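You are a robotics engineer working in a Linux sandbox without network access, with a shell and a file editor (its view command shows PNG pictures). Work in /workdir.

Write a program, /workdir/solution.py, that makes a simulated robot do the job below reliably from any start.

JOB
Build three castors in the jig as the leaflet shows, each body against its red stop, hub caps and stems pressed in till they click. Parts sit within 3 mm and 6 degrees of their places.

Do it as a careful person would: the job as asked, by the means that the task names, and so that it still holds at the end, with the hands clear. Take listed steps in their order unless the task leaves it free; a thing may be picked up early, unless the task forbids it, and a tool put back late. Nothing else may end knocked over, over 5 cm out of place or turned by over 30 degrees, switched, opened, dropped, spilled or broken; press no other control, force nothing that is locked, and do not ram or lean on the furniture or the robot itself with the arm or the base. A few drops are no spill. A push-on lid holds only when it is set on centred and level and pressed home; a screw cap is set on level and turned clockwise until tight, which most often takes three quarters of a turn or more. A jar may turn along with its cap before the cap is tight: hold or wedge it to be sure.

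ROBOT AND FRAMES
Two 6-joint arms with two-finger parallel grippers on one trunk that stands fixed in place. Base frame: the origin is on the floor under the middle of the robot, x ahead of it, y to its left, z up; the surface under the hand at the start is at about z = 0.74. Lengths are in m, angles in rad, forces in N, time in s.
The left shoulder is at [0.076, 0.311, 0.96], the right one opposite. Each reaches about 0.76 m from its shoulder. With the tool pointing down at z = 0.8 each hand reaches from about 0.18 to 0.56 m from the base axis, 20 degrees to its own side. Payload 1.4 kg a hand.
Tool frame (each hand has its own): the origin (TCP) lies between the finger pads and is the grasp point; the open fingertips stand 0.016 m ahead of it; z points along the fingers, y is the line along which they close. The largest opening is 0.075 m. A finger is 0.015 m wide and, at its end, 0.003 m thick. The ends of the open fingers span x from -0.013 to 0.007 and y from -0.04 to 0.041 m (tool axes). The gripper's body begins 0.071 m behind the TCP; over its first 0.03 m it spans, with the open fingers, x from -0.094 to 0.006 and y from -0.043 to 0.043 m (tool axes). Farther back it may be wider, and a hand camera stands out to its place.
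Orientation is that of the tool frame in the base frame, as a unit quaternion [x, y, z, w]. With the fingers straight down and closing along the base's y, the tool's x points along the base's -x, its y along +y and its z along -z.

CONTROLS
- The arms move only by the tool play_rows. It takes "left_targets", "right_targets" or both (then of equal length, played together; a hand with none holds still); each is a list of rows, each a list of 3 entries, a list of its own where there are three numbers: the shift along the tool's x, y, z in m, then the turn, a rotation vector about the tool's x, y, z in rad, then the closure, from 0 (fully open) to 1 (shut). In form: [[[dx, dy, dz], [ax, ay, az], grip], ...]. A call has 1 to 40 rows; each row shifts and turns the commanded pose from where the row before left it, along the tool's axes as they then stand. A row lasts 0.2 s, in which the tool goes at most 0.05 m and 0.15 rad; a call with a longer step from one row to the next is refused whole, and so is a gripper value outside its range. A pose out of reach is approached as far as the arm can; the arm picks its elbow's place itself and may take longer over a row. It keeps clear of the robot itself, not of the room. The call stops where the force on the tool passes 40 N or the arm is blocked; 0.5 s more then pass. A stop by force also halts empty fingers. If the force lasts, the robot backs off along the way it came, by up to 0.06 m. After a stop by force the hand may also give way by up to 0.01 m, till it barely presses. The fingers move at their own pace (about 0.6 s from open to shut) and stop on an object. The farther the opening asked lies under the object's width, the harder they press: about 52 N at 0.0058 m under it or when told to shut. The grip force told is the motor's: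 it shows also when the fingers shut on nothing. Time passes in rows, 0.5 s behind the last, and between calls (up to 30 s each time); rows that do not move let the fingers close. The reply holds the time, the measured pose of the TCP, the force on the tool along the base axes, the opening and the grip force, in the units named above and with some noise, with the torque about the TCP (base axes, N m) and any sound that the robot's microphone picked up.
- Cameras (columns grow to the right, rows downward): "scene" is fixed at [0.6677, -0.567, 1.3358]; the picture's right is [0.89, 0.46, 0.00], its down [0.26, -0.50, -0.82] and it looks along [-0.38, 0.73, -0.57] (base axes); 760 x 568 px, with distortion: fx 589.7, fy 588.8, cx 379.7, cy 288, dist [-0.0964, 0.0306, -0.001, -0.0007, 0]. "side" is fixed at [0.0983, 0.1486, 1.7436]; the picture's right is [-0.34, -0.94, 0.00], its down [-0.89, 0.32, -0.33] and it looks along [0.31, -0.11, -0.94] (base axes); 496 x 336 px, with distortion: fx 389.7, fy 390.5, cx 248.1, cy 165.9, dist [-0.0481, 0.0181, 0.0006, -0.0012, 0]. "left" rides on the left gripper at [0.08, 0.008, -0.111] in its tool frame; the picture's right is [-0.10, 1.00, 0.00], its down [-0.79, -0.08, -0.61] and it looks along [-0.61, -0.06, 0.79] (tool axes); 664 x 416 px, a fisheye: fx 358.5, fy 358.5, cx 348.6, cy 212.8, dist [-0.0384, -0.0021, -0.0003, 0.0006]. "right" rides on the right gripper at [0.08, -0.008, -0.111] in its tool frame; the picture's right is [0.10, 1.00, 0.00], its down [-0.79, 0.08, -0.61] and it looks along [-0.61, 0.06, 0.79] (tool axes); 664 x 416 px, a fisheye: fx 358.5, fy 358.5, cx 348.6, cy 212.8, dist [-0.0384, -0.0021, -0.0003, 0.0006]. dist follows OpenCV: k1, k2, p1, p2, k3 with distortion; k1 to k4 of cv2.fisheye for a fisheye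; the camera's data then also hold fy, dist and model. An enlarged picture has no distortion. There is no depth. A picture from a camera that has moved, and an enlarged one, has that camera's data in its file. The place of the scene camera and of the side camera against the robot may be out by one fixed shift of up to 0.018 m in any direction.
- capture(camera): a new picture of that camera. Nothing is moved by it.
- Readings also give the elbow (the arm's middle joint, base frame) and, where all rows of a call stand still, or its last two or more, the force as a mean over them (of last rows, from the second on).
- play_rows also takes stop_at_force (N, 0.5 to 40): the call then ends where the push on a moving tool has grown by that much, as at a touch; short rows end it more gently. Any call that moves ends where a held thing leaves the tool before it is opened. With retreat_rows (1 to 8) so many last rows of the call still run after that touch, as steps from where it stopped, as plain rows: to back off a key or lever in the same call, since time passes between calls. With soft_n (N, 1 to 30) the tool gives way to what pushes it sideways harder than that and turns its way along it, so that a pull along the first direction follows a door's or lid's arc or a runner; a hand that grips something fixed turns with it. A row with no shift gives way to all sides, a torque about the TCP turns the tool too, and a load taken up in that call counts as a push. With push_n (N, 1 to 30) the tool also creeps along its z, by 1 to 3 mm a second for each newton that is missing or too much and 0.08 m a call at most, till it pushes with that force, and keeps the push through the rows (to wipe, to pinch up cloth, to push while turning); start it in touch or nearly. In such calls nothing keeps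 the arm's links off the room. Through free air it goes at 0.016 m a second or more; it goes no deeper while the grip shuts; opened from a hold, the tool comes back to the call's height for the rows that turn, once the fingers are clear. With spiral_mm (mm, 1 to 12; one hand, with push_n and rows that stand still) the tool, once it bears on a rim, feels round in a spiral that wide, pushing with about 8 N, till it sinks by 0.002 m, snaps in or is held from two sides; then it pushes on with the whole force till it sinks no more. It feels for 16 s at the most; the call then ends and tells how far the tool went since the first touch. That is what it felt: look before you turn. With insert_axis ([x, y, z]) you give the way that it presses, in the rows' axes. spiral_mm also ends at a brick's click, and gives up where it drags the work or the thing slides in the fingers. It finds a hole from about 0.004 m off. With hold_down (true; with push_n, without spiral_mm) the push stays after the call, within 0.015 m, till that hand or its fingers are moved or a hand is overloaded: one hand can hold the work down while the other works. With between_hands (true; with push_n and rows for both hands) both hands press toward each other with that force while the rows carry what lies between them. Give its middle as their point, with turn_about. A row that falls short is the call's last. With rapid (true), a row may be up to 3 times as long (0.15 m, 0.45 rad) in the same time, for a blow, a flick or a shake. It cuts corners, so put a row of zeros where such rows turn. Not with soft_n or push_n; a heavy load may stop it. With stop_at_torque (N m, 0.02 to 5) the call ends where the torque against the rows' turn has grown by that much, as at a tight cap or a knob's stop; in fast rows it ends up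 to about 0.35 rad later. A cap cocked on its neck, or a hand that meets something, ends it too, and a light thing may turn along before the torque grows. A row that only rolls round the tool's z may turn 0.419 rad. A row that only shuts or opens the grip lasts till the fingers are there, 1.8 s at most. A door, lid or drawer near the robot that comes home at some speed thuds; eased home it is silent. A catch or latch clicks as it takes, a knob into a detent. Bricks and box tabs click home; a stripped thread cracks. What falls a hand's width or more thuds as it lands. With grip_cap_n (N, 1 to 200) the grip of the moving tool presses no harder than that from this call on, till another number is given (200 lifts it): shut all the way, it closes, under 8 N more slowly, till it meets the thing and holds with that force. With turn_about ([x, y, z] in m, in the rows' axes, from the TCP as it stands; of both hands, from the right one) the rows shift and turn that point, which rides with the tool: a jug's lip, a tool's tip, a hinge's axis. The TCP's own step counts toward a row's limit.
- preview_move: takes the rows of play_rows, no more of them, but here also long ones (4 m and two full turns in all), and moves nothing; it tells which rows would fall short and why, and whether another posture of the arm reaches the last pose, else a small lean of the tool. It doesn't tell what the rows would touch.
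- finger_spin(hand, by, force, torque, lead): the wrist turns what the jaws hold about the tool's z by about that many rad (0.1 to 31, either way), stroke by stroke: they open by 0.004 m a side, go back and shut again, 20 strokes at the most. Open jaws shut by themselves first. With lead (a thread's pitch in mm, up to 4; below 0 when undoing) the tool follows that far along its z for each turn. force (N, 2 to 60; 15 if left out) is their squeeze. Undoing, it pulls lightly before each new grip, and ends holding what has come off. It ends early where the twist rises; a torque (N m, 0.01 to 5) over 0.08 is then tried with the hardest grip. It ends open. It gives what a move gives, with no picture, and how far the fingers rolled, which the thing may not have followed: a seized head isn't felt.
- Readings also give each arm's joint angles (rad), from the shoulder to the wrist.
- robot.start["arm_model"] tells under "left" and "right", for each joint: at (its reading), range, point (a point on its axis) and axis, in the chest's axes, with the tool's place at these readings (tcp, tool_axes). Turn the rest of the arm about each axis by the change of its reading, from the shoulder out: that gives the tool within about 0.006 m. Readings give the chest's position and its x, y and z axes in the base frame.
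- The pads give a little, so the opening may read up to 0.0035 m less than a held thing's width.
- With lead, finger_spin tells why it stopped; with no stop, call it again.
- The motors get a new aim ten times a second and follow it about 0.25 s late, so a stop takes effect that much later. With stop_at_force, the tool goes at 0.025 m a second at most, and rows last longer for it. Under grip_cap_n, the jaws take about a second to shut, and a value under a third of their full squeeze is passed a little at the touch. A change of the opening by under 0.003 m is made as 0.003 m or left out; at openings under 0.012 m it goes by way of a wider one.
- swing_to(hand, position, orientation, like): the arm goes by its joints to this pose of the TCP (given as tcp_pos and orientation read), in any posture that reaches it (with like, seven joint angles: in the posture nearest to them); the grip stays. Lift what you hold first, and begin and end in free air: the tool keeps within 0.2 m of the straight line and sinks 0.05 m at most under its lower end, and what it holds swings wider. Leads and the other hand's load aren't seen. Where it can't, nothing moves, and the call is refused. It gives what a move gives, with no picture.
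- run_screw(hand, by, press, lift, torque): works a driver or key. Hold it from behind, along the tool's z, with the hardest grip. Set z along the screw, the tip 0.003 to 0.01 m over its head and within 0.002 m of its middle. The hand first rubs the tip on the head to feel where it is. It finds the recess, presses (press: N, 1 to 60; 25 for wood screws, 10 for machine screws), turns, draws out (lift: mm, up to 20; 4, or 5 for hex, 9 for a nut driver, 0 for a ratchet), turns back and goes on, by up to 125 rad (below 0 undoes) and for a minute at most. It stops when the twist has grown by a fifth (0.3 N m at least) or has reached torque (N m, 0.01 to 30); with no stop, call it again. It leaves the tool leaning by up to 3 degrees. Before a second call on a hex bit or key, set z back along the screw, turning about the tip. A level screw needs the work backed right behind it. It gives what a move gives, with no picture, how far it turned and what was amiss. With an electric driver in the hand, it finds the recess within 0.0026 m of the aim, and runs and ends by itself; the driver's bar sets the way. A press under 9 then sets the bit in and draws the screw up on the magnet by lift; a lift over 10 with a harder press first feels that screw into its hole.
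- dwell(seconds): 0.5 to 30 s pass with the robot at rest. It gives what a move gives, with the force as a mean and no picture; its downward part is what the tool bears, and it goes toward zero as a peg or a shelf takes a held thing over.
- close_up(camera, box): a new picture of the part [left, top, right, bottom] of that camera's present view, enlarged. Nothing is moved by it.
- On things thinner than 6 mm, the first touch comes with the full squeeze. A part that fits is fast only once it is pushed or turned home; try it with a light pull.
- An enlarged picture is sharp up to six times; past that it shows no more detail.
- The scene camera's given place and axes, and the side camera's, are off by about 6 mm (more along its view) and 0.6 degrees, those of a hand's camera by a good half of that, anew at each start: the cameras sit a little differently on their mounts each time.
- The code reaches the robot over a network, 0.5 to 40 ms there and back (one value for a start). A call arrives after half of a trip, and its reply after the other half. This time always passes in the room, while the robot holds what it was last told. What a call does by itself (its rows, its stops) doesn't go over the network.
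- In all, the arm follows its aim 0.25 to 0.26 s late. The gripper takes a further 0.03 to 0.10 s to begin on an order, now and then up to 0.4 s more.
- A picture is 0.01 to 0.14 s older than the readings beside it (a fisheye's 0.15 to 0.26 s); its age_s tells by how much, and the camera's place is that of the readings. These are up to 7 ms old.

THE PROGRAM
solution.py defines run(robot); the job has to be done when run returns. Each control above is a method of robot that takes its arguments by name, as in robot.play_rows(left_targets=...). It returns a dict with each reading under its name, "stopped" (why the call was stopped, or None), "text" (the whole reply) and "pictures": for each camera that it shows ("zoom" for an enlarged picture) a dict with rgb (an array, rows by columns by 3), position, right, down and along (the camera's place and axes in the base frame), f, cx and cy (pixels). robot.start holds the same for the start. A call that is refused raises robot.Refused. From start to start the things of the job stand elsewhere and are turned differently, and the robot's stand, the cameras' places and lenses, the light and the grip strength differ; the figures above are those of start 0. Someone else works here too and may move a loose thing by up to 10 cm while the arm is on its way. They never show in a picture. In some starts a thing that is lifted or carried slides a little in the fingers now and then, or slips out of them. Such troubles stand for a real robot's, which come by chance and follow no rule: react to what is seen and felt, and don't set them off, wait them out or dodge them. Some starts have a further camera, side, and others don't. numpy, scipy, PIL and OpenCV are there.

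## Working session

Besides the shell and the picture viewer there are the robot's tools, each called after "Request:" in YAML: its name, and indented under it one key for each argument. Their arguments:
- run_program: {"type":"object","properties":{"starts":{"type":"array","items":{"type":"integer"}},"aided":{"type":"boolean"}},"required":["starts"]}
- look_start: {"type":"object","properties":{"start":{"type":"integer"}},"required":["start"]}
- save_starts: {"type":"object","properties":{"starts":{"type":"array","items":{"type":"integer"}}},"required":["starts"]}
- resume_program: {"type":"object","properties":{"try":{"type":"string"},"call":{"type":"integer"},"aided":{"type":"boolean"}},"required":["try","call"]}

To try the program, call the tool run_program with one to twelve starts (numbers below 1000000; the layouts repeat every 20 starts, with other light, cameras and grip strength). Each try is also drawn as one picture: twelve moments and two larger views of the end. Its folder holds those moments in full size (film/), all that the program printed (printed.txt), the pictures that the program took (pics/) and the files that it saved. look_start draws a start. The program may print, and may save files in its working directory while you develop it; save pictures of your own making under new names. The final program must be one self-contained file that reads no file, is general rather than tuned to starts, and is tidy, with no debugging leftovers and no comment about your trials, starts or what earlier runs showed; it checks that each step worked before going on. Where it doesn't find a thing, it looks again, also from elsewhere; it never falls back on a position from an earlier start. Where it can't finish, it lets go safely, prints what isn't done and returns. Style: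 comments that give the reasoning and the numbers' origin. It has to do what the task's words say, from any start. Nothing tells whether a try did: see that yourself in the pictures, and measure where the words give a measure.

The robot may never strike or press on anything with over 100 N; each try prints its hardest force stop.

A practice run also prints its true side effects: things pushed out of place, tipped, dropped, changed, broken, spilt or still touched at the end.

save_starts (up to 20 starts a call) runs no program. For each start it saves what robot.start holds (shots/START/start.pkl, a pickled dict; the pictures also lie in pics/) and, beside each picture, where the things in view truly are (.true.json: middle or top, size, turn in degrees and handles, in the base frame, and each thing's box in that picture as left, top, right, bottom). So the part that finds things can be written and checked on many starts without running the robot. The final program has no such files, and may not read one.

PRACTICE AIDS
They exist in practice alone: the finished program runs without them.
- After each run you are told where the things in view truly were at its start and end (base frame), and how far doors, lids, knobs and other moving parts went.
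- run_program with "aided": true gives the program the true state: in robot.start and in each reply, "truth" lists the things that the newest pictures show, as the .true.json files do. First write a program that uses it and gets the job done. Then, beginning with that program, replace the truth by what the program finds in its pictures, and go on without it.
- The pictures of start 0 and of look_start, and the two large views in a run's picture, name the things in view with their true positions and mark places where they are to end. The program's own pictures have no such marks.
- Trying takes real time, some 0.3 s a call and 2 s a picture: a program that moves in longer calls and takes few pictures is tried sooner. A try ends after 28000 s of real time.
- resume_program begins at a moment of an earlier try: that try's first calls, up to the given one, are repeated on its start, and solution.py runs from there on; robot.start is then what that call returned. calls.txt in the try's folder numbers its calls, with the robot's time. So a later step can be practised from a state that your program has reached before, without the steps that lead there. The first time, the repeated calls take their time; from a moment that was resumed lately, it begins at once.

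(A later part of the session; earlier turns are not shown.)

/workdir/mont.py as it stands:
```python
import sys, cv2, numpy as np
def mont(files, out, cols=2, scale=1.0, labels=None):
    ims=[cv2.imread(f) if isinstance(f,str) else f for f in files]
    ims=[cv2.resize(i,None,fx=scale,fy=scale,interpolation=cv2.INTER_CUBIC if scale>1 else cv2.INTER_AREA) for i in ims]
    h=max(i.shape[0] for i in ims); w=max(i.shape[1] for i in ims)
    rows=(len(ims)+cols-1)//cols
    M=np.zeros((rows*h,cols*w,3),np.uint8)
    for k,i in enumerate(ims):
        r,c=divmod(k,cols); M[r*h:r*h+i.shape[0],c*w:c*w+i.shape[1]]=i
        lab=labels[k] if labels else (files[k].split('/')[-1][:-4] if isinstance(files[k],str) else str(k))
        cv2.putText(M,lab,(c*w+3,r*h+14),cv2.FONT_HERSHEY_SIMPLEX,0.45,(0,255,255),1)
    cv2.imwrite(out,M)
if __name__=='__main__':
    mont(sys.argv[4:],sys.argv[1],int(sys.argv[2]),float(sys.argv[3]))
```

```bash
cd /workdir && ls -la . src dev && cat src/00_head.py src/10_shapes.py
```

```text
.:
total 92
drwxr-xr-x  9 agent agent 4096 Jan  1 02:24 .
drwxr-xr-x 22 root  root  4096 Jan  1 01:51 ..
-rw-r--r--  1 agent agent 1495 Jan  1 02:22 c1.py
-rw-r--r--  1 agent agent 2589 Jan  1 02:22 c2.py
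-rw-r--r--  1 agent agent 1181 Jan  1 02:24 c3.py
drwxr-xr-x  2 agent agent 4096 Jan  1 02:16 dev
-rw-r--r--  1 agent agent 1475 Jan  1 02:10 g1.py
-rw-r--r--  1 agent agent 4580 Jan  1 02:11 g2.py
-rw-r--r--  1 agent agent 5581 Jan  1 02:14 g3.py
-rw-r--r--  1 agent agent 3708 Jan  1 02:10 geo.py
-rw-r--r--  1 agent agent  717 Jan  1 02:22 lib.py
-rw-r--r--  1 agent agent  829 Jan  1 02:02 mont.py
drwxr-xr-x  2 agent agent 4096 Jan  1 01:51 pics
drwxr-xr-x  9 agent agent 4096 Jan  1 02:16 runs
drwxr-xr-x 22 agent agent 4096 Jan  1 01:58 shots
-rw-r--r--  1 agent agent 7084 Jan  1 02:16 solution.py
drwxr-xr-x  2 agent agent 4096 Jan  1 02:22 src
drwxr-xr-x  3 agent agent 4096 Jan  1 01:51 start0
drwxr-xr-x  2 agent agent 4096 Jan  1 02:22 tmp
-rw-r--r--  1 agent agent  540 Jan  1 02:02 tr.py

dev:
total 32
drwxr-xr-x 2 agent agent 4096 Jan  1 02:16 .
drwxr-xr-x 9 agent agent 4096 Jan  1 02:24 ..
-rw-r--r-- 1 agent agent 3538 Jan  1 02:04 base.py
-rw-r--r-- 1 agent agent 1720 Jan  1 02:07 cam.py
-rw-r--r-- 1 agent agent  947 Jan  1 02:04 e1.py
-rw-r--r-- 1 agent agent 1429 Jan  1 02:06 e2.py
-rw-r--r-- 1 agent agent 2349 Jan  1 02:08 e3.py
-rw-r--r-- 1 agent agent 1826 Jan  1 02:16 e4.py

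src:
total 36
drwxr-xr-x 2 agent agent  4096 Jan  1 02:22 .
drwxr-xr-x 9 agent agent  4096 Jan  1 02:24 ..
-rw-r--r-- 1 agent agent  2201 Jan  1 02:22 00_head.py
-rw-r--r-- 1 agent agent 10970 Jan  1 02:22 10_shapes.py
-rw-r--r-- 1 agent agent  9263 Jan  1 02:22 20_vision.py
"""Builds three castors in the jig, in the order of the leaflet."""
import itertools

import cv2
import numpy as np
from scipy.spatial import ConvexHull
from scipy.spatial.transform import Rotation

MM = 0.001
DEG = np.pi / 180
EX, EY, EZ = np.eye(3)


# ---------------------------------------------------------------- rigid motions

def pose(R=np.eye(3), p=(0, 0, 0)):
    T = np.eye(4)
    T[:3, :3], T[:3, 3] = R, p
    return T


def shift(x, y, z):
    return pose(p=(x, y, z))


def moved(T, d):
    """T carried along by d, which is given in the frame that T is given in."""
    return pose(T[:3, :3], T[:3, 3] + d)


def inv(T):
    return pose(T[:3, :3].T, -T[:3, :3].T @ T[:3, 3])


def skew(v):
    return np.array([[0, -v[2], v[1]], [v[2], 0, -v[0]], [-v[1], v[0], 0]])


def rot(v):
    return cv2.Rodrigues(np.array(v, float))[0]


def rotvec(R):
    return Rotation.from_matrix(R).as_rotvec()


def nudge(x):
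    """The motion that six small numbers (shift, turn) stand for."""
    return pose(rot(x[3:]), x[:3])


def gap(A, B):
    """The six numbers with B = A @ nudge(...)."""
    D = inv(A) @ B
    return np.r_[D[:3, 3], rotvec(D[:3, :3])]


def adjoint(T):
    """Carries a nudge from T's own frame into the frame that T is given in."""
    R = T[:3, :3]
    return np.block([[R, skew(T[:3, 3]) @ R], [np.zeros((3, 3)), R]])


def apply(T, P):
    return np.asarray(P, float) @ T[:3, :3].T + T[:3, 3]


def unit(v):
    return v / (np.linalg.norm(v, axis=-1, keepdims=True) + 1e-12)


def norm(v):
    return float(np.linalg.norm(v))


def wrap(a):
    return (a + np.pi) % (2 * np.pi) - np.pi


def heading(v):
    return float(np.arctan2(v[1], v[0]))


def nearest_rotation(M):
    U, _, V = np.linalg.svd(M)
    return U @ V


def swing(a, b):
    """The shortest turn that takes direction a to direction b."""
    c = np.cross(a, b)
    return rot(unit(c) * np.arctan2(norm(c), np.dot(a, b)))


def flat(x, y, z, yaw=0.0):
    return pose(rot(EZ * yaw), (x, y, z))


def spread(shift_sd, turn_sd):
    """Root of a pose's covariance, from standard deviations along and about its axes."""
    return np.diag(np.r_[np.broadcast_to(shift_sd, 3), np.broadcast_to(turn_sd, 3)])


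# ---------------------------------------------------------------- shapes
# All sizes were measured in enlarged pictures of the hand's camera, scaled by the 50 mm wheel.

# What an edge is known by: weights on the step of log R, G, B from outside to inside, and the step
# that counts in full. Ratios of colours hardly change with shadow, exposure or colour cast.
ANY, BLUE, RED, DARK, GREY, BRASS, LIGHT = range(7)
EDGE_WEIGHTS = np.array([[0, 0, 0], [-1, 0, 1], [1, -1, 0], [-1 / 3] * 3, [-1, 0, 1], [1, 0, -1], [1 / 3] * 3])
EDGE_STEP = np.array([0.20, 0.35, 0.40, 0.30, 0.25, 0.35, 0.25])


class Solid:
    """A convex piece. It hides what is behind it, and the hands keep clear of it."""

    def __init__(self, corners, pitch=4 * MM):
        hull = ConvexHull(corners)
        self.planes = np.unique(np.round(hull.equations, 6), axis=0)
        self.corners = hull.points[hull.vertices]
        self.middle = (self.corners.min(0) + self.corners.max(0)) / 2
        self.radius = np.linalg.norm(self.corners - self.middle, axis=1).max()
        points = [self.corners]
        for i, others in enumerate(hull.neighbors):
            for k, j in enumerate(others):
                if j > i and hull.equations[i, :3] @ hull.equations[j, :3] < 0.999:
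                    a, b = hull.points[np.delete(hull.simplices[i], k)]
                    points.append(np.linspace(a, b, int(norm(b - a) / pitch) + 2)[1:-1])
        self.points = np.vstack(points)

    def distance(self, P):
        return (P @ self.planes[:, :3].T + self.planes[:, 3]).max(-1)

    def blocks(self, eye, P, margin):
        a = self.planes[:, :3] @ eye + self.planes[:, 3] - margin
        b = P @ self.planes[:, :3].T + self.planes[:, 3] - margin
        t = a / np.where(np.abs(a - b) < 1e-12, 1e-12, a - b)
        enter = np.where((a > 0) & (b <= 0), t, 0).max(1)
        leave = np.where((a <= 0) & (b > 0), t, 1).min(1)
        return (enter < leave) & ~((a > 0) & (b > 0)).any(1)


def drum(r, z0, z1, x=0.0, y=0.0):
    a = np.arange(16) * np.pi / 8
    return Solid(MM * np.array([(x + r * np.cos(t), y + r * np.sin(t), z) for t in a for z in (z0, z1)]))


def block(x0, x1, y0, y1, z0, z1, pitch=4 * MM):
    return Solid(MM * np.array(list(itertools.product((x0, x1), (y0, y1), (z0, z1))), float), pitch)


class Shape:
    """A thing as the cameras see it: sampled edges, each between two faces, and its solids.

    An edge is an outline where just one of its faces is turned to the eye and a crease where both
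    are. Each use is given as (kind of edge, coarsest picture that shows it in mm a pixel) or None.
    """

    def __init__(self, name, solids):
        self.name, self.solids = name, solids
        self.samples, self.limbs = np.zeros((0, 17)), []

    def add(self, P, along, face_a, face_b, outline, crease, group):
        uses = np.r_[outline or (0, 0), crease or (0, 0), group]
        columns = [np.broadcast_to(v, (len(P), 3)) for v in (P * MM, along, face_a, face_b)]
        self.samples = np.vstack([self.samples, np.hstack(columns + [np.tile(uses, (len(P), 1))])])

    def line(self, a, b, face_a, face_b, outline=None, crease=None, n=10, group=0):
        a, b = np.array(a, float), np.array(b, float)
        self.add(np.linspace(a, b, n + 2)[1:-1], unit(b - a), face_a, face_b, outline, crease, group)

    def circle(self, r, z, face_a, face_b, outline=None, crease=None, n=48, at=(0, 0), arc=(0, 360),
               frame=np.eye(4), group=0):
        """Faces are given as the (radial, axial) parts of their normals."""
        a = np.radians(arc[0] + (np.arange(n) + 0.5) / n * (arc[1] - arc[0]))
        out = np.c_[np.cos(a), np.sin(a), 0 * a]
        R = frame[:3, :3]
        faces = [unit(out * f[0] + EZ * f[1]) @ R.T for f in (face_a, face_b)]
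        self.add(apply(frame, out * r + [*at, z]), np.cross(EZ, out) @ R.T, *faces, outline, crease, group)

    def limb(self, r, z0, z1, kind, n=10, group=0):
        """The two sides of a cylinder about z, which wander with the eye."""
        self.limbs.append((r * MM, np.linspace(z0, z1, n) * MM, kind, group))

    def edges(self, eye, mm_per_pixel):
        """Points, tangents, outward directions, kinds and groups of the edges that face the eye."""
        S = self.samples
        P, along, A, B = S[:, :3], S[:, 3:6], S[:, 6:9], S[:, 9:12]
        view = unit(eye - P)
        fa, fb = (A * view).sum(1), (B * view).sum(1)
        outline = (fa * fb <= 0) & (S[:, 13] >= mm_per_pixel)
        # A crease beside a face seen edge-on runs into the next edge, so it needs some width.
        crease = (np.minimum(fa, fb) > 0.12) & (S[:, 15] >= mm_per_pixel)
        keep = outline | crease
        rows = [np.c_[P, along, np.where(outline[:, None], A + B, A - B),
                      np.where(outline, S[:, 12], S[:, 14]), S[:, 16]][keep]]
        for r, z, kind, group in self.limbs:
            if np.hypot(*eye[:2]) > 1.5 * r:
                for side in (-1, 1):
                    a = heading(eye) + side * np.arccos(r / np.hypot(*eye[:2]))
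                    out = np.array([np.cos(a), np.sin(a), 0])
                    rows.append(np.c_[out * r + np.outer(z, EZ), np.tile(np.r_[EZ, out, kind, group], (len(z), 1))])
        E = np.vstack(rows)
        for solid in self.solids:
            E = E[~solid.blocks(eye, E[:, :3], -0.7 * MM)]
        return E[:, :3], E[:, 3:6], E[:, 6:9], E[:, 9].astype(int), E[:, 10].astype(int)


UP, DOWN, OUT, IN, UP_OUT, DOWN_OUT, UP_IN = (0, 1), (0, -1), (1, 0), (-1, 0), (1, 1), (1, -1), (-1, 1)
ALWAYS = 9.0
PITCH = 90 * MM            # between nests, along the jig's y
PLATE = 10.2 * MM          # the jig's frame lies on the board, under the middle nest
BOARD = 8.5 * MM           # the board's top over the table's
NEST_FLOOR = PLATE + 2.8 * MM
AXLE_LENGTH, WHEEL_HEIGHT, BODY_HEIGHT, CAP_HEIGHT, STEM_LENGTH = 63 * MM, 17 * MM, 18 * MM, 12 * MM, 46 * MM
STEM_PIN = 20 * MM         # the plain end, up to the collar, goes into the body
SOCKET = np.array([-40, -23, 9]) * MM


def jig_shape():
    top = PLATE / MM
    solids = [block(-50, 50, -144, 135, 0, top, 10 * MM)]
    for y in (-90, 0, 90):
        solids.append(block(2.5, 14.5, y - 39, y - 27, top, top + 35.5))
    s = Shape('jig', solids)
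    s.rings = [drum(30, top, top + 9.2, y=y) for y in (-90, 0, 90)]
    for k, y in enumerate((-90, 0, 90)):
        ring = dict(at=(0, y), group=k)
        s.circle(29.94, top, OUT, DOWN, (BLUE, ALWAYS), **ring)
        s.circle(29.94, top + 9.2, UP, OUT, (BLUE, ALWAYS), (ANY, 0.25), **ring)
        s.circle(25.55, top + 8.3, UP_IN, IN, None, (ANY, 0.25), **ring)
        s.circle(10.7, top, IN, DOWN, (BLUE, ALWAYS), n=24, **ring)
        # The stop's edges are rounded, which draws its outline in by 0.3 mm.
        corners = [(2.7, y - 38.8), (14.2, y - 38.8), (14.2, y - 27.3), (2.7, y - 27.3)]
        normals = [-EY, EX, EY, -EX]
        for i, (a, b) in enumerate(zip(corners, corners[1:] + corners[:1])):
            s.line((*a, top + 35.3), (*b, top + 35.3), EZ, normals[i], (RED, ALWAYS), n=6, group=k)
            s.line((*a, top + 11), (*a, top + 35), normals[i], normals[i - 1], (RED, ALWAYS), n=10, group=k)
    return s


def wheel_shape():
    s = Shape('wheel', [drum(25, 1.8, 15.2), drum(23.2, 0, 17)])
    s.circle(20.95, 17, UP, IN, (LIGHT, ALWAYS), (LIGHT, ALWAYS), n=72)
    s.circle(23.2, 17, UP, UP_OUT, (ANY, ALWAYS), None)
    s.circle(25, 15.2, UP_OUT, OUT, (ANY, ALWAYS), (ANY, 0.3))
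    s.circle(25, 1.8, OUT, DOWN_OUT, (ANY, ALWAYS))
    s.circle(23.2, 0, DOWN_OUT, DOWN, (ANY, 0.3))
    s.circle(9, 17.1, UP, OUT, (ANY, 0.3), None, n=24)
    s.circle(4.35, 15.9, UP_IN, IN, (LIGHT, 0.3), (LIGHT, 0.3), n=20)
    s.limb(25, 3, 14, ANY, 6)
    return s


def body_shape():
    """Origin in the bore on the underside; the socket looks along -x."""
    a, b = np.array([-26.1, -12.2]), np.array([2.0, -22.3])
    arc = [heading(p) % (2 * np.pi) + side * np.arccos(20 / norm(p)) for p, side in ((b, 1), (a, -1))]
    arc[0] -= 2 * np.pi
    tb, ta = [20 * np.array([np.cos(t), np.sin(t)]) for t in arc]
    rim = [20 * np.array([np.cos(t), np.sin(t)]) for t in np.linspace(*arc, 11)] + [a, b]
    s = Shape('body', [Solid(MM * np.array([(*p, z) for p in rim for z in (0, 18)])), block(-40, 2, -34, -12, 0, 18)])
    s.circle(19.95, 18, UP, OUT, (DARK, ALWAYS), (ANY, 0.3), n=48, arc=np.degrees(arc))
    s.circle(19.95, 0, OUT, DOWN, (DARK, ALWAYS), n=48, arc=np.degrees(arc))
    chain = [ta, a, (-40, -12.2), (-40, -34), (2, -34), b, tb]
    normals = [unit(np.array([q[1] - p[1], p[0] - q[0], 0])) for p, q in zip(chain, chain[1:])]
    for p, q, face in zip(chain, chain[1:], normals):
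        n = int(norm(np.subtract(q, p)) / 1.8)
        s.line((*p, 18), (*q, 18), EZ, face, (DARK, ALWAYS), (ANY, 0.3), n)
        s.line((*p, 0), (*q, 0), face, -EZ, (DARK, ALWAYS), None, n)
    for i in (2, 3, 4):
        corner = np.array(chain[i]) - 0.3 * (normals[i] + normals[i - 1])[:2]
        s.line((*corner, 0), (*corner, 18), normals[i], normals[i - 1], (DARK, ALWAYS), n=8)
    s.circle(4.45, 18, UP, IN, (LIGHT, 0.7), (LIGHT, 0.3), n=24)
    s.circle(5.25, 0, UP, IN, (ANY, 0.3), (ANY, 0.3), n=32, frame=pose(rot(-EY * np.pi / 2), SOCKET / MM), group=1)
    return s


def axle_shape():
    """Origin under the head, z towards the tip."""
    s = Shape('axle', [drum(10, 0, 2.5), drum(4, 0, 63)])
    s.circle(10, 0.3, OUT, DOWN, (ANY, ALWAYS), (ANY, 0.3), n=32, group=1)
    s.circle(10, 2.3, UP, OUT, (ANY, ALWAYS), (ANY, 0.3), n=32, group=1)
    s.circle(4, 62, UP_OUT, OUT, (ANY, ALWAYS), (ANY, 0.3), n=16, group=2)
    s.circle(3, 63, UP, UP_OUT, (ANY, ALWAYS), (ANY, 0.3), n=16, group=2)
    s.limb(4, 5, 60, ANY, 24)
    return s


def cap_shape():
    s = Shape('cap', [drum(11, 0, 8.5), drum(10, 8, 12)])
    s.circle(10.95, 0.2, OUT, DOWN, (RED, ALWAYS))
    s.circle(10.95, 8.2, UP_OUT, OUT, (RED, 0.3), (ANY, 0.15))
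    s.circle(9.85, 11.6, UP, OUT, (RED, ALWAYS), (ANY, 0.15))
    s.limb(11, 1, 7.5, RED, 6)
    return s


def stem_shape():
    """Origin at the end with the brass ring, z towards the plain end."""
    s = Shape('stem', [drum(5.5, 0.5, 24), drum(8, 23.6, 26), drum(5, 26, 45.5)])
    s.circle(4.5, 0, DOWN_OUT, DOWN, (ANY, ALWAYS), (ANY, 0.3), n=20)
    s.circle(5.52, 1, OUT, DOWN_OUT, (ANY, ALWAYS), (ANY, 0.3), n=20)
    s.circle(5.55, 5.05, (1, 0.01), (1, -0.01), None, (BRASS, ALWAYS), n=24, group=1)
    s.circle(5.55, 8.1, (1, -0.01), (1, 0.01), None, (BRASS, ALWAYS), n=24, group=1)
    s.circle(8, 23.8, OUT, DOWN, (ANY, ALWAYS), (ANY, 0.3), n=32)
    s.circle(8, 25.9, UP, OUT, (ANY, ALWAYS), (ANY, 0.3), n=32)
    s.circle(5.02, 45, UP_OUT, OUT, (ANY, ALWAYS), None, n=20, group=2)
    s.circle(4, 46, UP, UP_OUT, (ANY, ALWAYS), None, n=20, group=2)
    s.limb(5.53, 2, 22, ANY, 12)
    s.limb(5.02, 28, 44, ANY, 10, group=2)
    return s


JIG, WHEEL, BODY, AXLE, CAP, STEM = jig_shape(), wheel_shape(), body_shape(), axle_shape(), cap_shape(), stem_shape()
```

```bash
cd /workdir && cat src/20_vision.py lib.py tr.py
```

```text
# ---------------------------------------------------------------- pictures

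class Picture:
    def __init__(self, data):
        self.rgb = np.asarray(data['rgb'], np.float32)
        self.height, self.width = self.rgb.shape[:2]
        self.read_pose = pose(nearest_rotation(np.column_stack([data[k] for k in ('right', 'down', 'along')])),
                              data['position'])
        self.f = np.array([data['f'], data.get('fy', data['f'])])
        self.centre = np.array([data['cx'], data['cy']])
        self.model, self.k = data.get('model'), data.get('dist')

    def project(self, P):
        """Pixels of points given in the camera's frame (right, down, along)."""
        x, y, z, k = P[..., 0], P[..., 1], P[..., 2], self.k
        if self.model == 'fisheye':
            r = np.hypot(x, y) + 1e-12
            t = np.minimum(np.arctan2(r, z), 1.6)
            s = t * (1 + t**2 * (k[0] + t**2 * (k[1] + t**2 * (k[2] + t**2 * k[3])))) / r
            x, y = x * s, y * s
        else:
            x, y = x / np.maximum(z, MM), y / np.maximum(z, MM)
            if self.model == 'radial':
                r2 = x * x + y * y
                s = 1 + r2 * (k[0] + r2 * (k[1] + r2 * k[4]))
                x, y = (x * s + 2 * k[2] * x * y + k[3] * (r2 + 2 * x * x),
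                        y * s + k[2] * (r2 + 2 * y * y) + 2 * k[3] * x * y)
        return np.stack([x, y], -1) * self.f + self.centre

    def rays(self, pixels):
        m = (np.asarray(pixels, float) - self.centre) / self.f
        guess = m.copy()
        for _ in range(10):
            if self.model == 'fisheye':
                t = np.linalg.norm(guess, axis=-1, keepdims=True)
                ray = np.concatenate([unit(guess) * np.sin(t), np.cos(t)], -1)
            else:
                ray = np.concatenate([guess, np.ones_like(guess[..., :1])], -1)
            guess += m - (self.project(ray) - self.centre) / self.f
        return unit(ray)

    def shows(self, P, border=4):
        u = self.project(P)
        inside = ((u >= border) & (u < [self.width - border, self.height - border])).all(-1)
        # The fisheye's image circle ends about 61 degrees off its axis.
        return inside & (unit(P)[..., 2] > np.cos(60 * DEG))

    def sample(self, pixels):
        grid = np.ascontiguousarray(pixels, np.float32)
        return cv2.remap(self.rgb, grid, None, cv2.INTER_LINEAR, borderMode=cv2.BORDER_REPLICATE)


def hidden(P, cover, margin=0.7 * MM):
    """Which points (camera frame) lie behind any of the (solid, pose in the camera frame) pairs."""
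    out = np.zeros(len(P), bool)
    rays, depth = unit(P), np.linalg.norm(P, axis=1)
    for solid, T in cover:
        c, reach = apply(T, solid.middle), solid.radius + margin
        along = rays @ c
        near = ~out & (c @ c - along**2 < reach**2) & (along - reach < depth) & (along + reach > 0)
        if near.any():
            back = inv(T)
            out[near] = solid.blocks(back[:3, 3], apply(back, P[near]), margin)
    return out


def visible_edges(picture, shape, T, cover):
    """The shape's edges in this picture: points, pixels, outward normals in the picture, kinds, groups."""
    eye = inv(T)[:3, 3]
    P, along, out, kind, group = shape.edges(eye, norm(eye) / picture.f[0] / MM)
    C = apply(T, P)
    keep = picture.shows(C)
    keep[keep] = ~hidden(C[keep], cover)
    P, C, along, out = P[keep], C[keep], along[keep] @ T[:3, :3].T, out[keep] @ T[:3, :3].T
    u = picture.project(C)
    tangent = unit(picture.project(C + 0.1 * MM * along) - u)
    normal = tangent[:, ::-1] * [-1, 1]
    normal *= np.where(((picture.project(C + 0.1 * MM * out) - u) * normal).sum(1) < 0, -1, 1)[:, None]
    return P, u, normal, kind[keep], group[keep]


def edge_candidates(picture, u, normal, kind, reach):
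    """For each sample the few best colour steps along its normal: their offsets and merits (0 to 1)."""
    s = np.arange(-np.ceil(reach) - 3, np.ceil(reach) + 3.1, 0.5)
    line = u[:, None] + s[:, None] * normal[:, None]
    tangent = (normal[:, ::-1] * [-1, 1])[:, None]
    colour = sum(picture.sample(line + k * tangent) for k in (-1.2, 0, 1.2)) / 3
    colour = cv2.GaussianBlur(colour, (9, 1), 1.2)
    # The place is taken from the plain slope, since that of the logarithm leans to the dark side.
    slope = np.linalg.norm(np.gradient(colour, axis=1), axis=2)
    log = np.log(colour + 10)
    step = np.roll(log, 4, 1) - np.roll(log, -4, 1)
    merit = np.where((kind == ANY)[:, None], np.abs(step).max(2), np.einsum('nkc,nc->nk', step, EDGE_WEIGHTS[kind]))
    before, after = np.roll(slope, 1, 1), np.roll(slope, -1, 1)
    peak = (slope >= before) & (slope > after) & (np.abs(s) <= reach)
    merit = np.where(peak, np.maximum(merit / EDGE_STEP[kind][:, None] - 0.2, 0), 0)
    offset = s + 0.25 * (before - after) / np.minimum(before - 2 * slope + after, -1e-6)
    best = np.argsort(-merit, axis=1)[:, :5]
    return np.take_along_axis(offset, best, 1), np.tanh(1.5 * np.take_along_axis(merit, best, 1))


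class Fit:
    """A shape's pose in the camera's frame, fitted to the edges in pictures taken from one place.

    T is the pose, cov its covariance (own frame), count the number of edge samples that should
    show and share the part of them that is borne out by the pictures.
    """

    def __init__(self, pictures, shape, guess, root, cover=()):
        self.pictures, self.shape, self.guess, self.root, self.cover = pictures, shape, guess, root, cover
        self.T, self.cov, self.count, self.share = guess, root @ root.T, 0, 0.0
        self.borne, self.groups = np.zeros(0), np.zeros(0, int)
        z = np.zeros(root.shape[1])
        doubt = np.eye(len(z))
        for stage in range(5):
            found = self.search(z, doubt, 2.5)
            if found is None:
                return
            J, offset, merit, blur = found
            starts = [(z, max(blur / 4, 1.0))]
            if blur > 2.5:
                # The pose is unsure by more than the edges lie apart: set out from the best of many tries.
                tries = np.random.default_rng(stage).normal(size=(300, len(z))) @ doubt.T * 1.2
                width = max(blur / 3, 1.5)
                few = slice(None, None, max(1, len(J) // 150))
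                agreed = self.agreement(offset[few] - (tries @ J[few].T)[..., None], merit[few], width).sum(1)
                starts += [(z + tries[i], width) for i in np.argsort(-agreed)[:5]]
            results = [self.settle(J, offset + (J @ z)[:, None], merit, z0, width, max(0.6, blur / 8))
                       for z0, width in starts]
            _, new, information = max(results, key=lambda r: r[0])
            step = np.abs(J @ (new - z)).max()
            z, doubt = new, doubt * min(0.4, 1.0 / blur if step < 4 else 0.4)
            if blur < 2.5 and step < 0.7:
                break
        found = self.search(z, doubt * 0, 2.5)
        if found is not None:
            self.T, self.cov = guess @ nudge(root @ z), root @ np.linalg.inv(information) @ root.T
            self.borne = self.agreement(found[1], found[2], 1.0)
            self.count, self.share = len(self.borne), float(self.borne.mean())
            self.surprise = norm(z)

    def share_of(self, group):
        return float(self.borne[self.groups == group].mean()) if (self.groups == group).any() else 0.0

    @staticmethod
    def agreement(residual, merit, width):
        return (merit * np.exp(-0.5 * (residual / width)**2)).max(-1)

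    def search(self, z, doubt, least):
        T = self.guess @ nudge(self.root @ z)
        parts, groups, blur = [], [], 0.0
        for picture in self.pictures:
            P, u, normal, kind, group = visible_edges(picture, self.shape, T, self.cover)
            if len(P) < 4:
                continue
            J = np.column_stack([((picture.project(apply(T @ nudge(e), P)) - u) * normal).sum(1)
                                 for e in np.eye(6) * 1e-5]) / 1e-5 @ self.root
            sd = np.percentile(np.linalg.norm(J @ doubt, axis=1), 80)
            parts.append((J, *edge_candidates(picture, u, normal, kind, min(least + 2.5 * sd, 45))))
            groups.append(group)
            blur = max(blur, min(sd, 18))
        if sum(map(len, groups)) < 12:
            return None
        self.groups = np.concatenate(groups)
        return (*[np.vstack(p) for p in zip(*parts)], blur)

    def settle(self, J, offset, merit, z, width, final):
        """Least squares in which each sample leans to its nearest good candidate, ever more narrowly."""
        # Neighbouring samples err alike, so all of them together count as 60 free ones at most.
        worth = min(1.0, 60 / len(J))
        for w in np.r_[np.geomspace(max(width, final), final, 6), final, final]:
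            residual = offset - (J @ z)[:, None]
            lean = merit * np.exp(-0.5 * (residual / (1.5 * w))**2)
            lean /= lean.sum(1, keepdims=True) + 0.15
            scale = worth / min(w, 1.5)**2
            information = scale * (J.T * lean.sum(1)) @ J + np.eye(len(z))
            z = z + np.linalg.solve(information, scale * J.T @ (lean * residual).sum(1) - z)
        score = worth * self.agreement(offset - (J @ z)[:, None], merit, 1.5 * final).sum() - 0.25 * z @ z
        return score, z, information

import glob,pickle,json,time,sys
for _f in sorted(glob.glob('/workdir/src/*.py')): exec(compile(open(_f).read(),_f,'exec'))
from mont import mont
np.set_printoptions(suppress=True,linewidth=200,precision=3)
def overlay(pic,items,scale=1):
    im=cv2.resize(np.clip(pic.rgb[:,:,::-1],0,255).astype(np.uint8),None,fx=scale,fy=scale,interpolation=cv2.INTER_CUBIC)
    for shape,T,cover in items:
        P,u,n,k,g=visible_edges(pic,shape,T,cover)
        if len(P)==0: continue
        o,m=edge_candidates(pic,u,n,k,2.5); b=Fit.agreement(o,m,1.0)
        for p,q in zip(u,b): cv2.circle(im,(int(((p[0]+.5)*scale-.5)*16),int(((p[1]+.5)*scale-.5)*16)),12,(0,255,0) if q>.4 else (255,0,255),-1,cv2.LINE_AA,4)
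    return im
import json,glob,numpy as np
def truth(s):
    T=[]
    for f in glob.glob(f'shots/{s}/pics/*.true.json'):
        for t in json.load(open(f))['things']:
            if not any(u['name']==t['name'] and np.allclose(u['centre'],t['centre'],atol=1e-3) for u in T): T.append(t)
    return T
if __name__=='__main__':
  for s in range(20):
    T=truth(s)
    print('==',s)
    for n in sorted(set(t['name'] for t in T)):
        print('  ',n[-5:],' '.join('(%.3f %.3f %.3f y%d t%d)'%(*t['centre'],t['yaw'],t['tilt']) for t in T if t['name']==n))
```

```bash
cd /workdir && cat dev/base.py dev/cam.py dev/e4.py c2.py
```

```text
import numpy as np, pickle, time
from scipy.spatial.transform import Rotation as Rot

def pose(R, p):
    T = np.eye(4); T[:3,:3] = R; T[:3,3] = p
    return T
def inv(T):
    return pose(T[:3,:3].T, -T[:3,:3].T @ T[:3,3])
def rot(v):
    return Rot.from_rotvec(v).as_matrix()
def rotvec(R):
    return Rot.from_matrix(R).as_rotvec()
DOWN = np.diag([-1.0, 1.0, -1.0])
def tool_R(az, tilt):
    return rot([0,0,az]) @ rot([0,-tilt,0]) @ DOWN
J = [0,1,3,4,5,6]
class Kin:
    def __init__(self, m, chest):
        self.q0 = np.array(m['at'])[J]; self.lim = np.array(m['range'])[J]
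        self.pt = np.array(m['point'])[J] + chest
        ax = np.array(m['axis'])[J]; self.ax = ax/np.linalg.norm(ax,axis=1)[:,None]
        U,_,V = np.linalg.svd(np.array(m['tool_axes']).T)
        self.T0 = pose(U@V, np.array(m['tcp'])+chest)
    def fk(self, q, jac=False):
        T = np.eye(4); A=[]; P=[]
        for i in range(6):
            A.append(T[:3,:3]@self.ax[i]); P.append(T[:3,:3]@self.pt[i]+T[:3,3])
            R = rot(self.ax[i]*(q[i]-self.q0[i]))
            T = T @ pose(R, self.pt[i]-R@self.pt[i])
        T = T@self.T0
        if not jac: return T
        A=np.array(A); P=np.array(P)
        return T, np.vstack([np.cross(A, T[:3,3]-P).T, A.T])
    def ik(self, T, q=None, it=40):
        q = self.q0.copy() if q is None else np.array(q,float)
        for _ in range(it):
            F,Jm = self.fk(q,True)
            e = np.r_[T[:3,3]-F[:3,3], rotvec(T[:3,:3]@F[:3,:3].T)]
            if np.abs(e).max()<1e-6: return q,True
            dq = np.linalg.solve(Jm.T@Jm+1e-6*np.eye(6), Jm.T@e)
            dq *= min(1,0.4/np.abs(dq).max())
            q = np.clip(q+dq, self.lim[:,0], self.lim[:,1])
        return q,False
class Arm:
    def __init__(self, robot, side, log):
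        self.robot=robot; self.side=side; self.log=log
        self.kin=Kin(robot.start['arm_model'][side], np.array([0,0,0.96]))
        self.take(robot.start); self.cmd=self.T.copy(); self.grip=0.0
    def take(self, r):
        s=self.side; self.r=r
        self.T=pose(Rot.from_quat(r[s+'_orientation']).as_matrix(), r[s+'_tcp_pos'])
        self.q=np.array(r[s+'_joint angles'])[J]; self.F=np.array(r[s+'_force'])
    def rows(self, Ts, tag='', **kw):
        rows=[]; c=self.cmd
        for T in Ts:
            D=inv(c)@T; rows.append([D[:3,3].tolist(), rotvec(D[:3,:3]).tolist(), self.grip]); c=T
        for k in range(0,len(rows),40):
            r=self.robot.play_rows(**{self.side+'_targets':rows[k:k+40]}, **kw)
        self.cmd=c.copy(); self.take(r)
        self.log.append(dict(tag=tag,side=self.side,cmd=self.cmd.copy(),r={k:v for k,v in r.items() if k!='pictures'}))
        return r
    def line(self, T, step=0.03, turn=0.12, hold=0, tag='', **kw):
        d=T[:3,3]-self.cmd[:3,3]; w=rotvec(T[:3,:3]@self.cmd[:3,:3].T)
        n=int(max(1,np.ceil(np.linalg.norm(d)/step),np.ceil(np.linalg.norm(w)/turn)))
        Ts=[pose(rot(w*k/n)@self.cmd[:3,:3], self.cmd[:3,3]+d*k/n) for k in range(1,n+1)]
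        return self.rows(Ts+[T]*hold, tag=tag, **kw)
    def err(self):
        return np.round(np.r_[(self.T[:3,3]-self.cmd[:3,3])*1000, np.degrees(rotvec(self.T[:3,:3]@self.cmd[:3,:3].T))],1)
    def shot(self, box=None, tag=''):
        r=self.robot.capture(camera=self.side) if box is None else self.robot.close_up(camera=self.side, box=box)
        p=list(r['pictures'].values())[0]
        self.log.append(dict(tag=tag,side=self.side,pic=p,T=self.T.copy(),q=self.q.copy(),r={k:v for k,v in r.items() if k!='pictures'}))
        return p
import cv2
class Cam:
    def __init__(self, pic):
        self.rgb = pic['rgb']; self.h, self.w = self.rgb.shape[:2]
        U,_,V = np.linalg.svd(np.column_stack([pic['right'], pic['down'], pic['along']]))
        self.T = pose(U@V, pic['position'])
        self.f = np.array([pic['f'], pic.get('fy', pic['f'])]); self.c = np.array([pic['cx'], pic['cy']])
        self.model = pic.get('model'); self.k = pic.get('dist')
    def project(self, P):
        x,y,z = P[...,0],P[...,1],P[...,2]
        if self.model=='fisheye':
            r=np.hypot(x,y)+1e-12; t=np.arctan2(r,z); t2=t*t; k=self.k
            s=t*(1+t2*(k[0]+t2*(k[1]+t2*(k[2]+t2*k[3]))))/r
            return np.stack([x*s,y*s],-1)*self.f+self.c
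        z=np.maximum(z,1e-3); x=x/z; y=y/z
        if self.model=='radial':
            k=self.k; r2=x*x+y*y; s=1+r2*(k[0]+r2*(k[1]+r2*k[4]))
            x,y = x*s+2*k[2]*x*y+k[3]*(r2+2*x*x), y*s+k[2]*(r2+2*y*y)+2*k[3]*x*y
        return np.stack([x,y],-1)*self.f+self.c
    def rays(self, uv):
        m=(np.asarray(uv,float)-self.c)/self.f
        if self.model=='fisheye':
            d=np.linalg.norm(m,axis=-1)+1e-12; t=d.copy(); k=self.k
            for _ in range(8):
                t2=t*t; t=d/(1+t2*(k[0]+t2*(k[1]+t2*(k[2]+t2*k[3]))))
            return np.concatenate([m*(np.sin(t)/d)[...,None],np.cos(t)[...,None]],-1)
        if self.model=='radial':
            g=m.copy()
            for _ in range(10):
                g=g+m-(self.project(np.concatenate([g,np.ones_like(g[...,:1])],-1))-self.c)/self.f
            m=g
        v=np.concatenate([m,np.ones_like(m[...,:1])],-1)
        return v/np.linalg.norm(v,axis=-1,keepdims=True)
def apply(T,P):
    return np.asarray(P)@T[:3,:3].T+T[:3,3]
def run(robot):
    log=[]
    rng=np.random.default_rng(1)
    caps=[t for t in robot.start['truth'] if t['name']=='hub cap']
    yaw=np.radians(caps[0]['yaw']+90); Rj=rot([0,0,yaw])
    cap=max((np.array(t['centre']) for t in caps),key=lambda c:c@Rj[:,1])
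    Tj=pose(Rj,cap-Rj@[0.13,0.045,0.006]); log.append(dict(tag='jig',Tj=Tj,start={k:v for k,v in robot.start.items() if k!='pictures'}))
    L=Arm(robot,'left',log); R=Arm(robot,'right',log)
    def goto(A,T,tag):
        q0,_=A.kin.ik(A.cmd,A.q); q1,ok=A.kin.ik(T,q0)
        n=int(np.abs(q1-q0).max()/0.05)+2
        s=(1-np.cos(np.linspace(0,np.pi,int(n*1.3)+1)[1:]))/2
        A.rows([A.kin.fk(q0+(q1-q0)*k) for k in s]+[T]*2,tag=tag)
    def sample(A,lo,hi,tilt,azr):
        while True:
            p=apply(Tj,rng.uniform(lo,hi)); b=A.kin.pt[0]
            az=np.arctan2(p[1]-b[1],p[0]-b[0])+rng.uniform(*azr)
            T=pose(tool_R(az,rng.uniform(*tilt)),p)
            q,ok=A.kin.ik(T,A.q)
            if ok and (q>A.kin.lim[:,0]+.15).all() and (q<A.kin.lim[:,1]-.15).all(): return T
    goto(R,pose(tool_R(-0.3,0),[0.33,-0.38,1.0]),'park')
    for k in range(30):
        T=sample(L,[-0.03,-0.1,0.10],[0.06,0.1,0.17],(-0.2,0.55),(-1.1,1.1))
        goto(L,T,'far'); L.shot(tag='far')
    T=pose(Rj@tool_R(-0.3,0.25),apply(Tj,[0.03,0,0.10])); goto(L,T,'far'); q0,_=L.kin.ik(T,L.q)
    for j in range(6):
        for s in (1,-1):
            q=q0.copy(); q[j]+=0.06*s; goto(L,L.kin.fk(q),'away'); goto(L,T,'back'); L.shot(tag=f'b{j}{s}')
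    goto(L,pose(tool_R(0.5,0),[0.28,0.55,1.0]),'park')
    for k in range(12):
        T=sample(R,[-0.12,-0.2,0.11],[0.0,-0.05,0.18],(0,0.55),(-0.8,0.8))
        goto(R,T,'far'); R.shot(tag='far')
    pickle.dump(log,open('log.pkl','wb'))
    print([ (l['tag'],l['r']['stopped']) for l in log[1:] if l['r']['stopped']])
exec(open('lib.py').read())
ns={}; exec(open('dev/base.py').read(),ns); Kin=ns['Kin']
from scipy.optimize import least_squares
out=pickle.load(open('tmp/cal.pkl','rb'))
def grav(kin,q):
    # unit gravity torques: elbow, wrist and hand masses
    T,Jm=kin.fk(q,True); A=Jm[3:].T
    M=np.eye(4); P=[]
    for i in range(6):
        P.append(apply(M,kin.pt[i])); R=rot(kin.ax[i]*(q[i]-kin.q0[i])); M=M@pose(R,kin.pt[i]-R@kin.pt[i])
    P=np.array(P); masses=[(1,1.3,(P[1]+P[2])/2),(2,1.0,(P[2]+P[3])/2),(3,.45,P[4]),(4,.4,P[5]),(5,.7,apply(T,[-.04,0,-.09]))]
    return np.array([sum(np.cross(c-P[j],[0,0,-9.81*m])@A[j] for k,m,c in masses if k>=j) for j in range(6)])
for s,(h,data) in out.items():
  for side in ('left','right'):
    kin=Kin(h['start']['arm_model'][side],np.array([0,0,.96]))
    D=[d for d in data if d['side']==side and d['share']>.6]
    X=[inv(d['T'])@d['read'] for d in D]; X0=pose(nearest_rotation(np.mean([x[:3,:3] for x in X],0)),np.mean([x[:3,3] for x in X],0))
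    if s==0: print('X0',X0, 'fk-read',np.array([gap(kin.fk(d['q']),d['T']) for d in D]).std(0)*1000,np.array([gap(kin.fk(d['q']),d['T']) for d in D]).mean(0)*1000)
    for d in D:
        d['qq']=kin.ik(d['read']@inv(X0),d['q'])[0]; d['g']=grav(kin,d['qq']); d['lag']=kin.ik(d['cmd'],d['q'])[0]-d['qq']
        d['W']=np.linalg.cholesky(np.linalg.inv(d['cov']+np.diag([1e-4]*3+[5e-4]*3)**2)).T
    def res(x,raw=False,use=(1,1,1)):
        r=[]
        for d in D:
            dq=x[:6]+use[0]*x[6:12]*d['g']+use[1]*x[12:18]*np.tanh(d['g']/.05)+use[2]*x[18:24]*np.tanh(d['lag']/.003)
            T=nudge(x[24:30])@kin.fk(d['qq']+dq)@X0@nudge(x[30:36]); e=gap(d['Tc'],T)
            r.append(e if raw else d['W']@e)
        if raw: return np.array(r)
        return np.r_[np.concatenate(r),x[:6]/.05,x[6:12]/.02,x[12:24]/.02,x[24:27]/.001,x[27:30]/.002,x[30:33]/.004,x[33:36]/.007]
    for use in ((0,0,0),(1,0,0),(1,0,1),(1,1,1)):
        r=least_squares(res,np.zeros(36),kwargs=dict(use=use),loss='soft_l1'); x=r.x; e=res(x,True,use)
        print(s,side,use,'cost %.0f'%r.cost,'rms mm',e[:,:3].std(0)*1000,'deg',np.degrees(e[:,3:].std(0)))
    print('  off',x[:6]*1e3,'\n  flex',x[6:12]*1e3,'\n  gsign',x[12:18]*1e3,'\n  dir',x[18:24]*1e3,'\n  base',x[24:30]*1e3,'mount',x[30:]*1e3)
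    if side=='left' and s==0:
        B=[d for d in D if d['tag'][0]=='b']
        dq=np.array([kin.ik(inv(nudge(x[24:30]))@d['Tc']@inv(X0@nudge(x[30:36])),d['qq'])[0]-d['qq'] for d in B])
        for d,v in zip(B,dq): print(d['tag'],np.round((v-dq.mean(0))*1e3,1),np.round(d['lag']*1e3,1))
        print(B[0]['g'])
```

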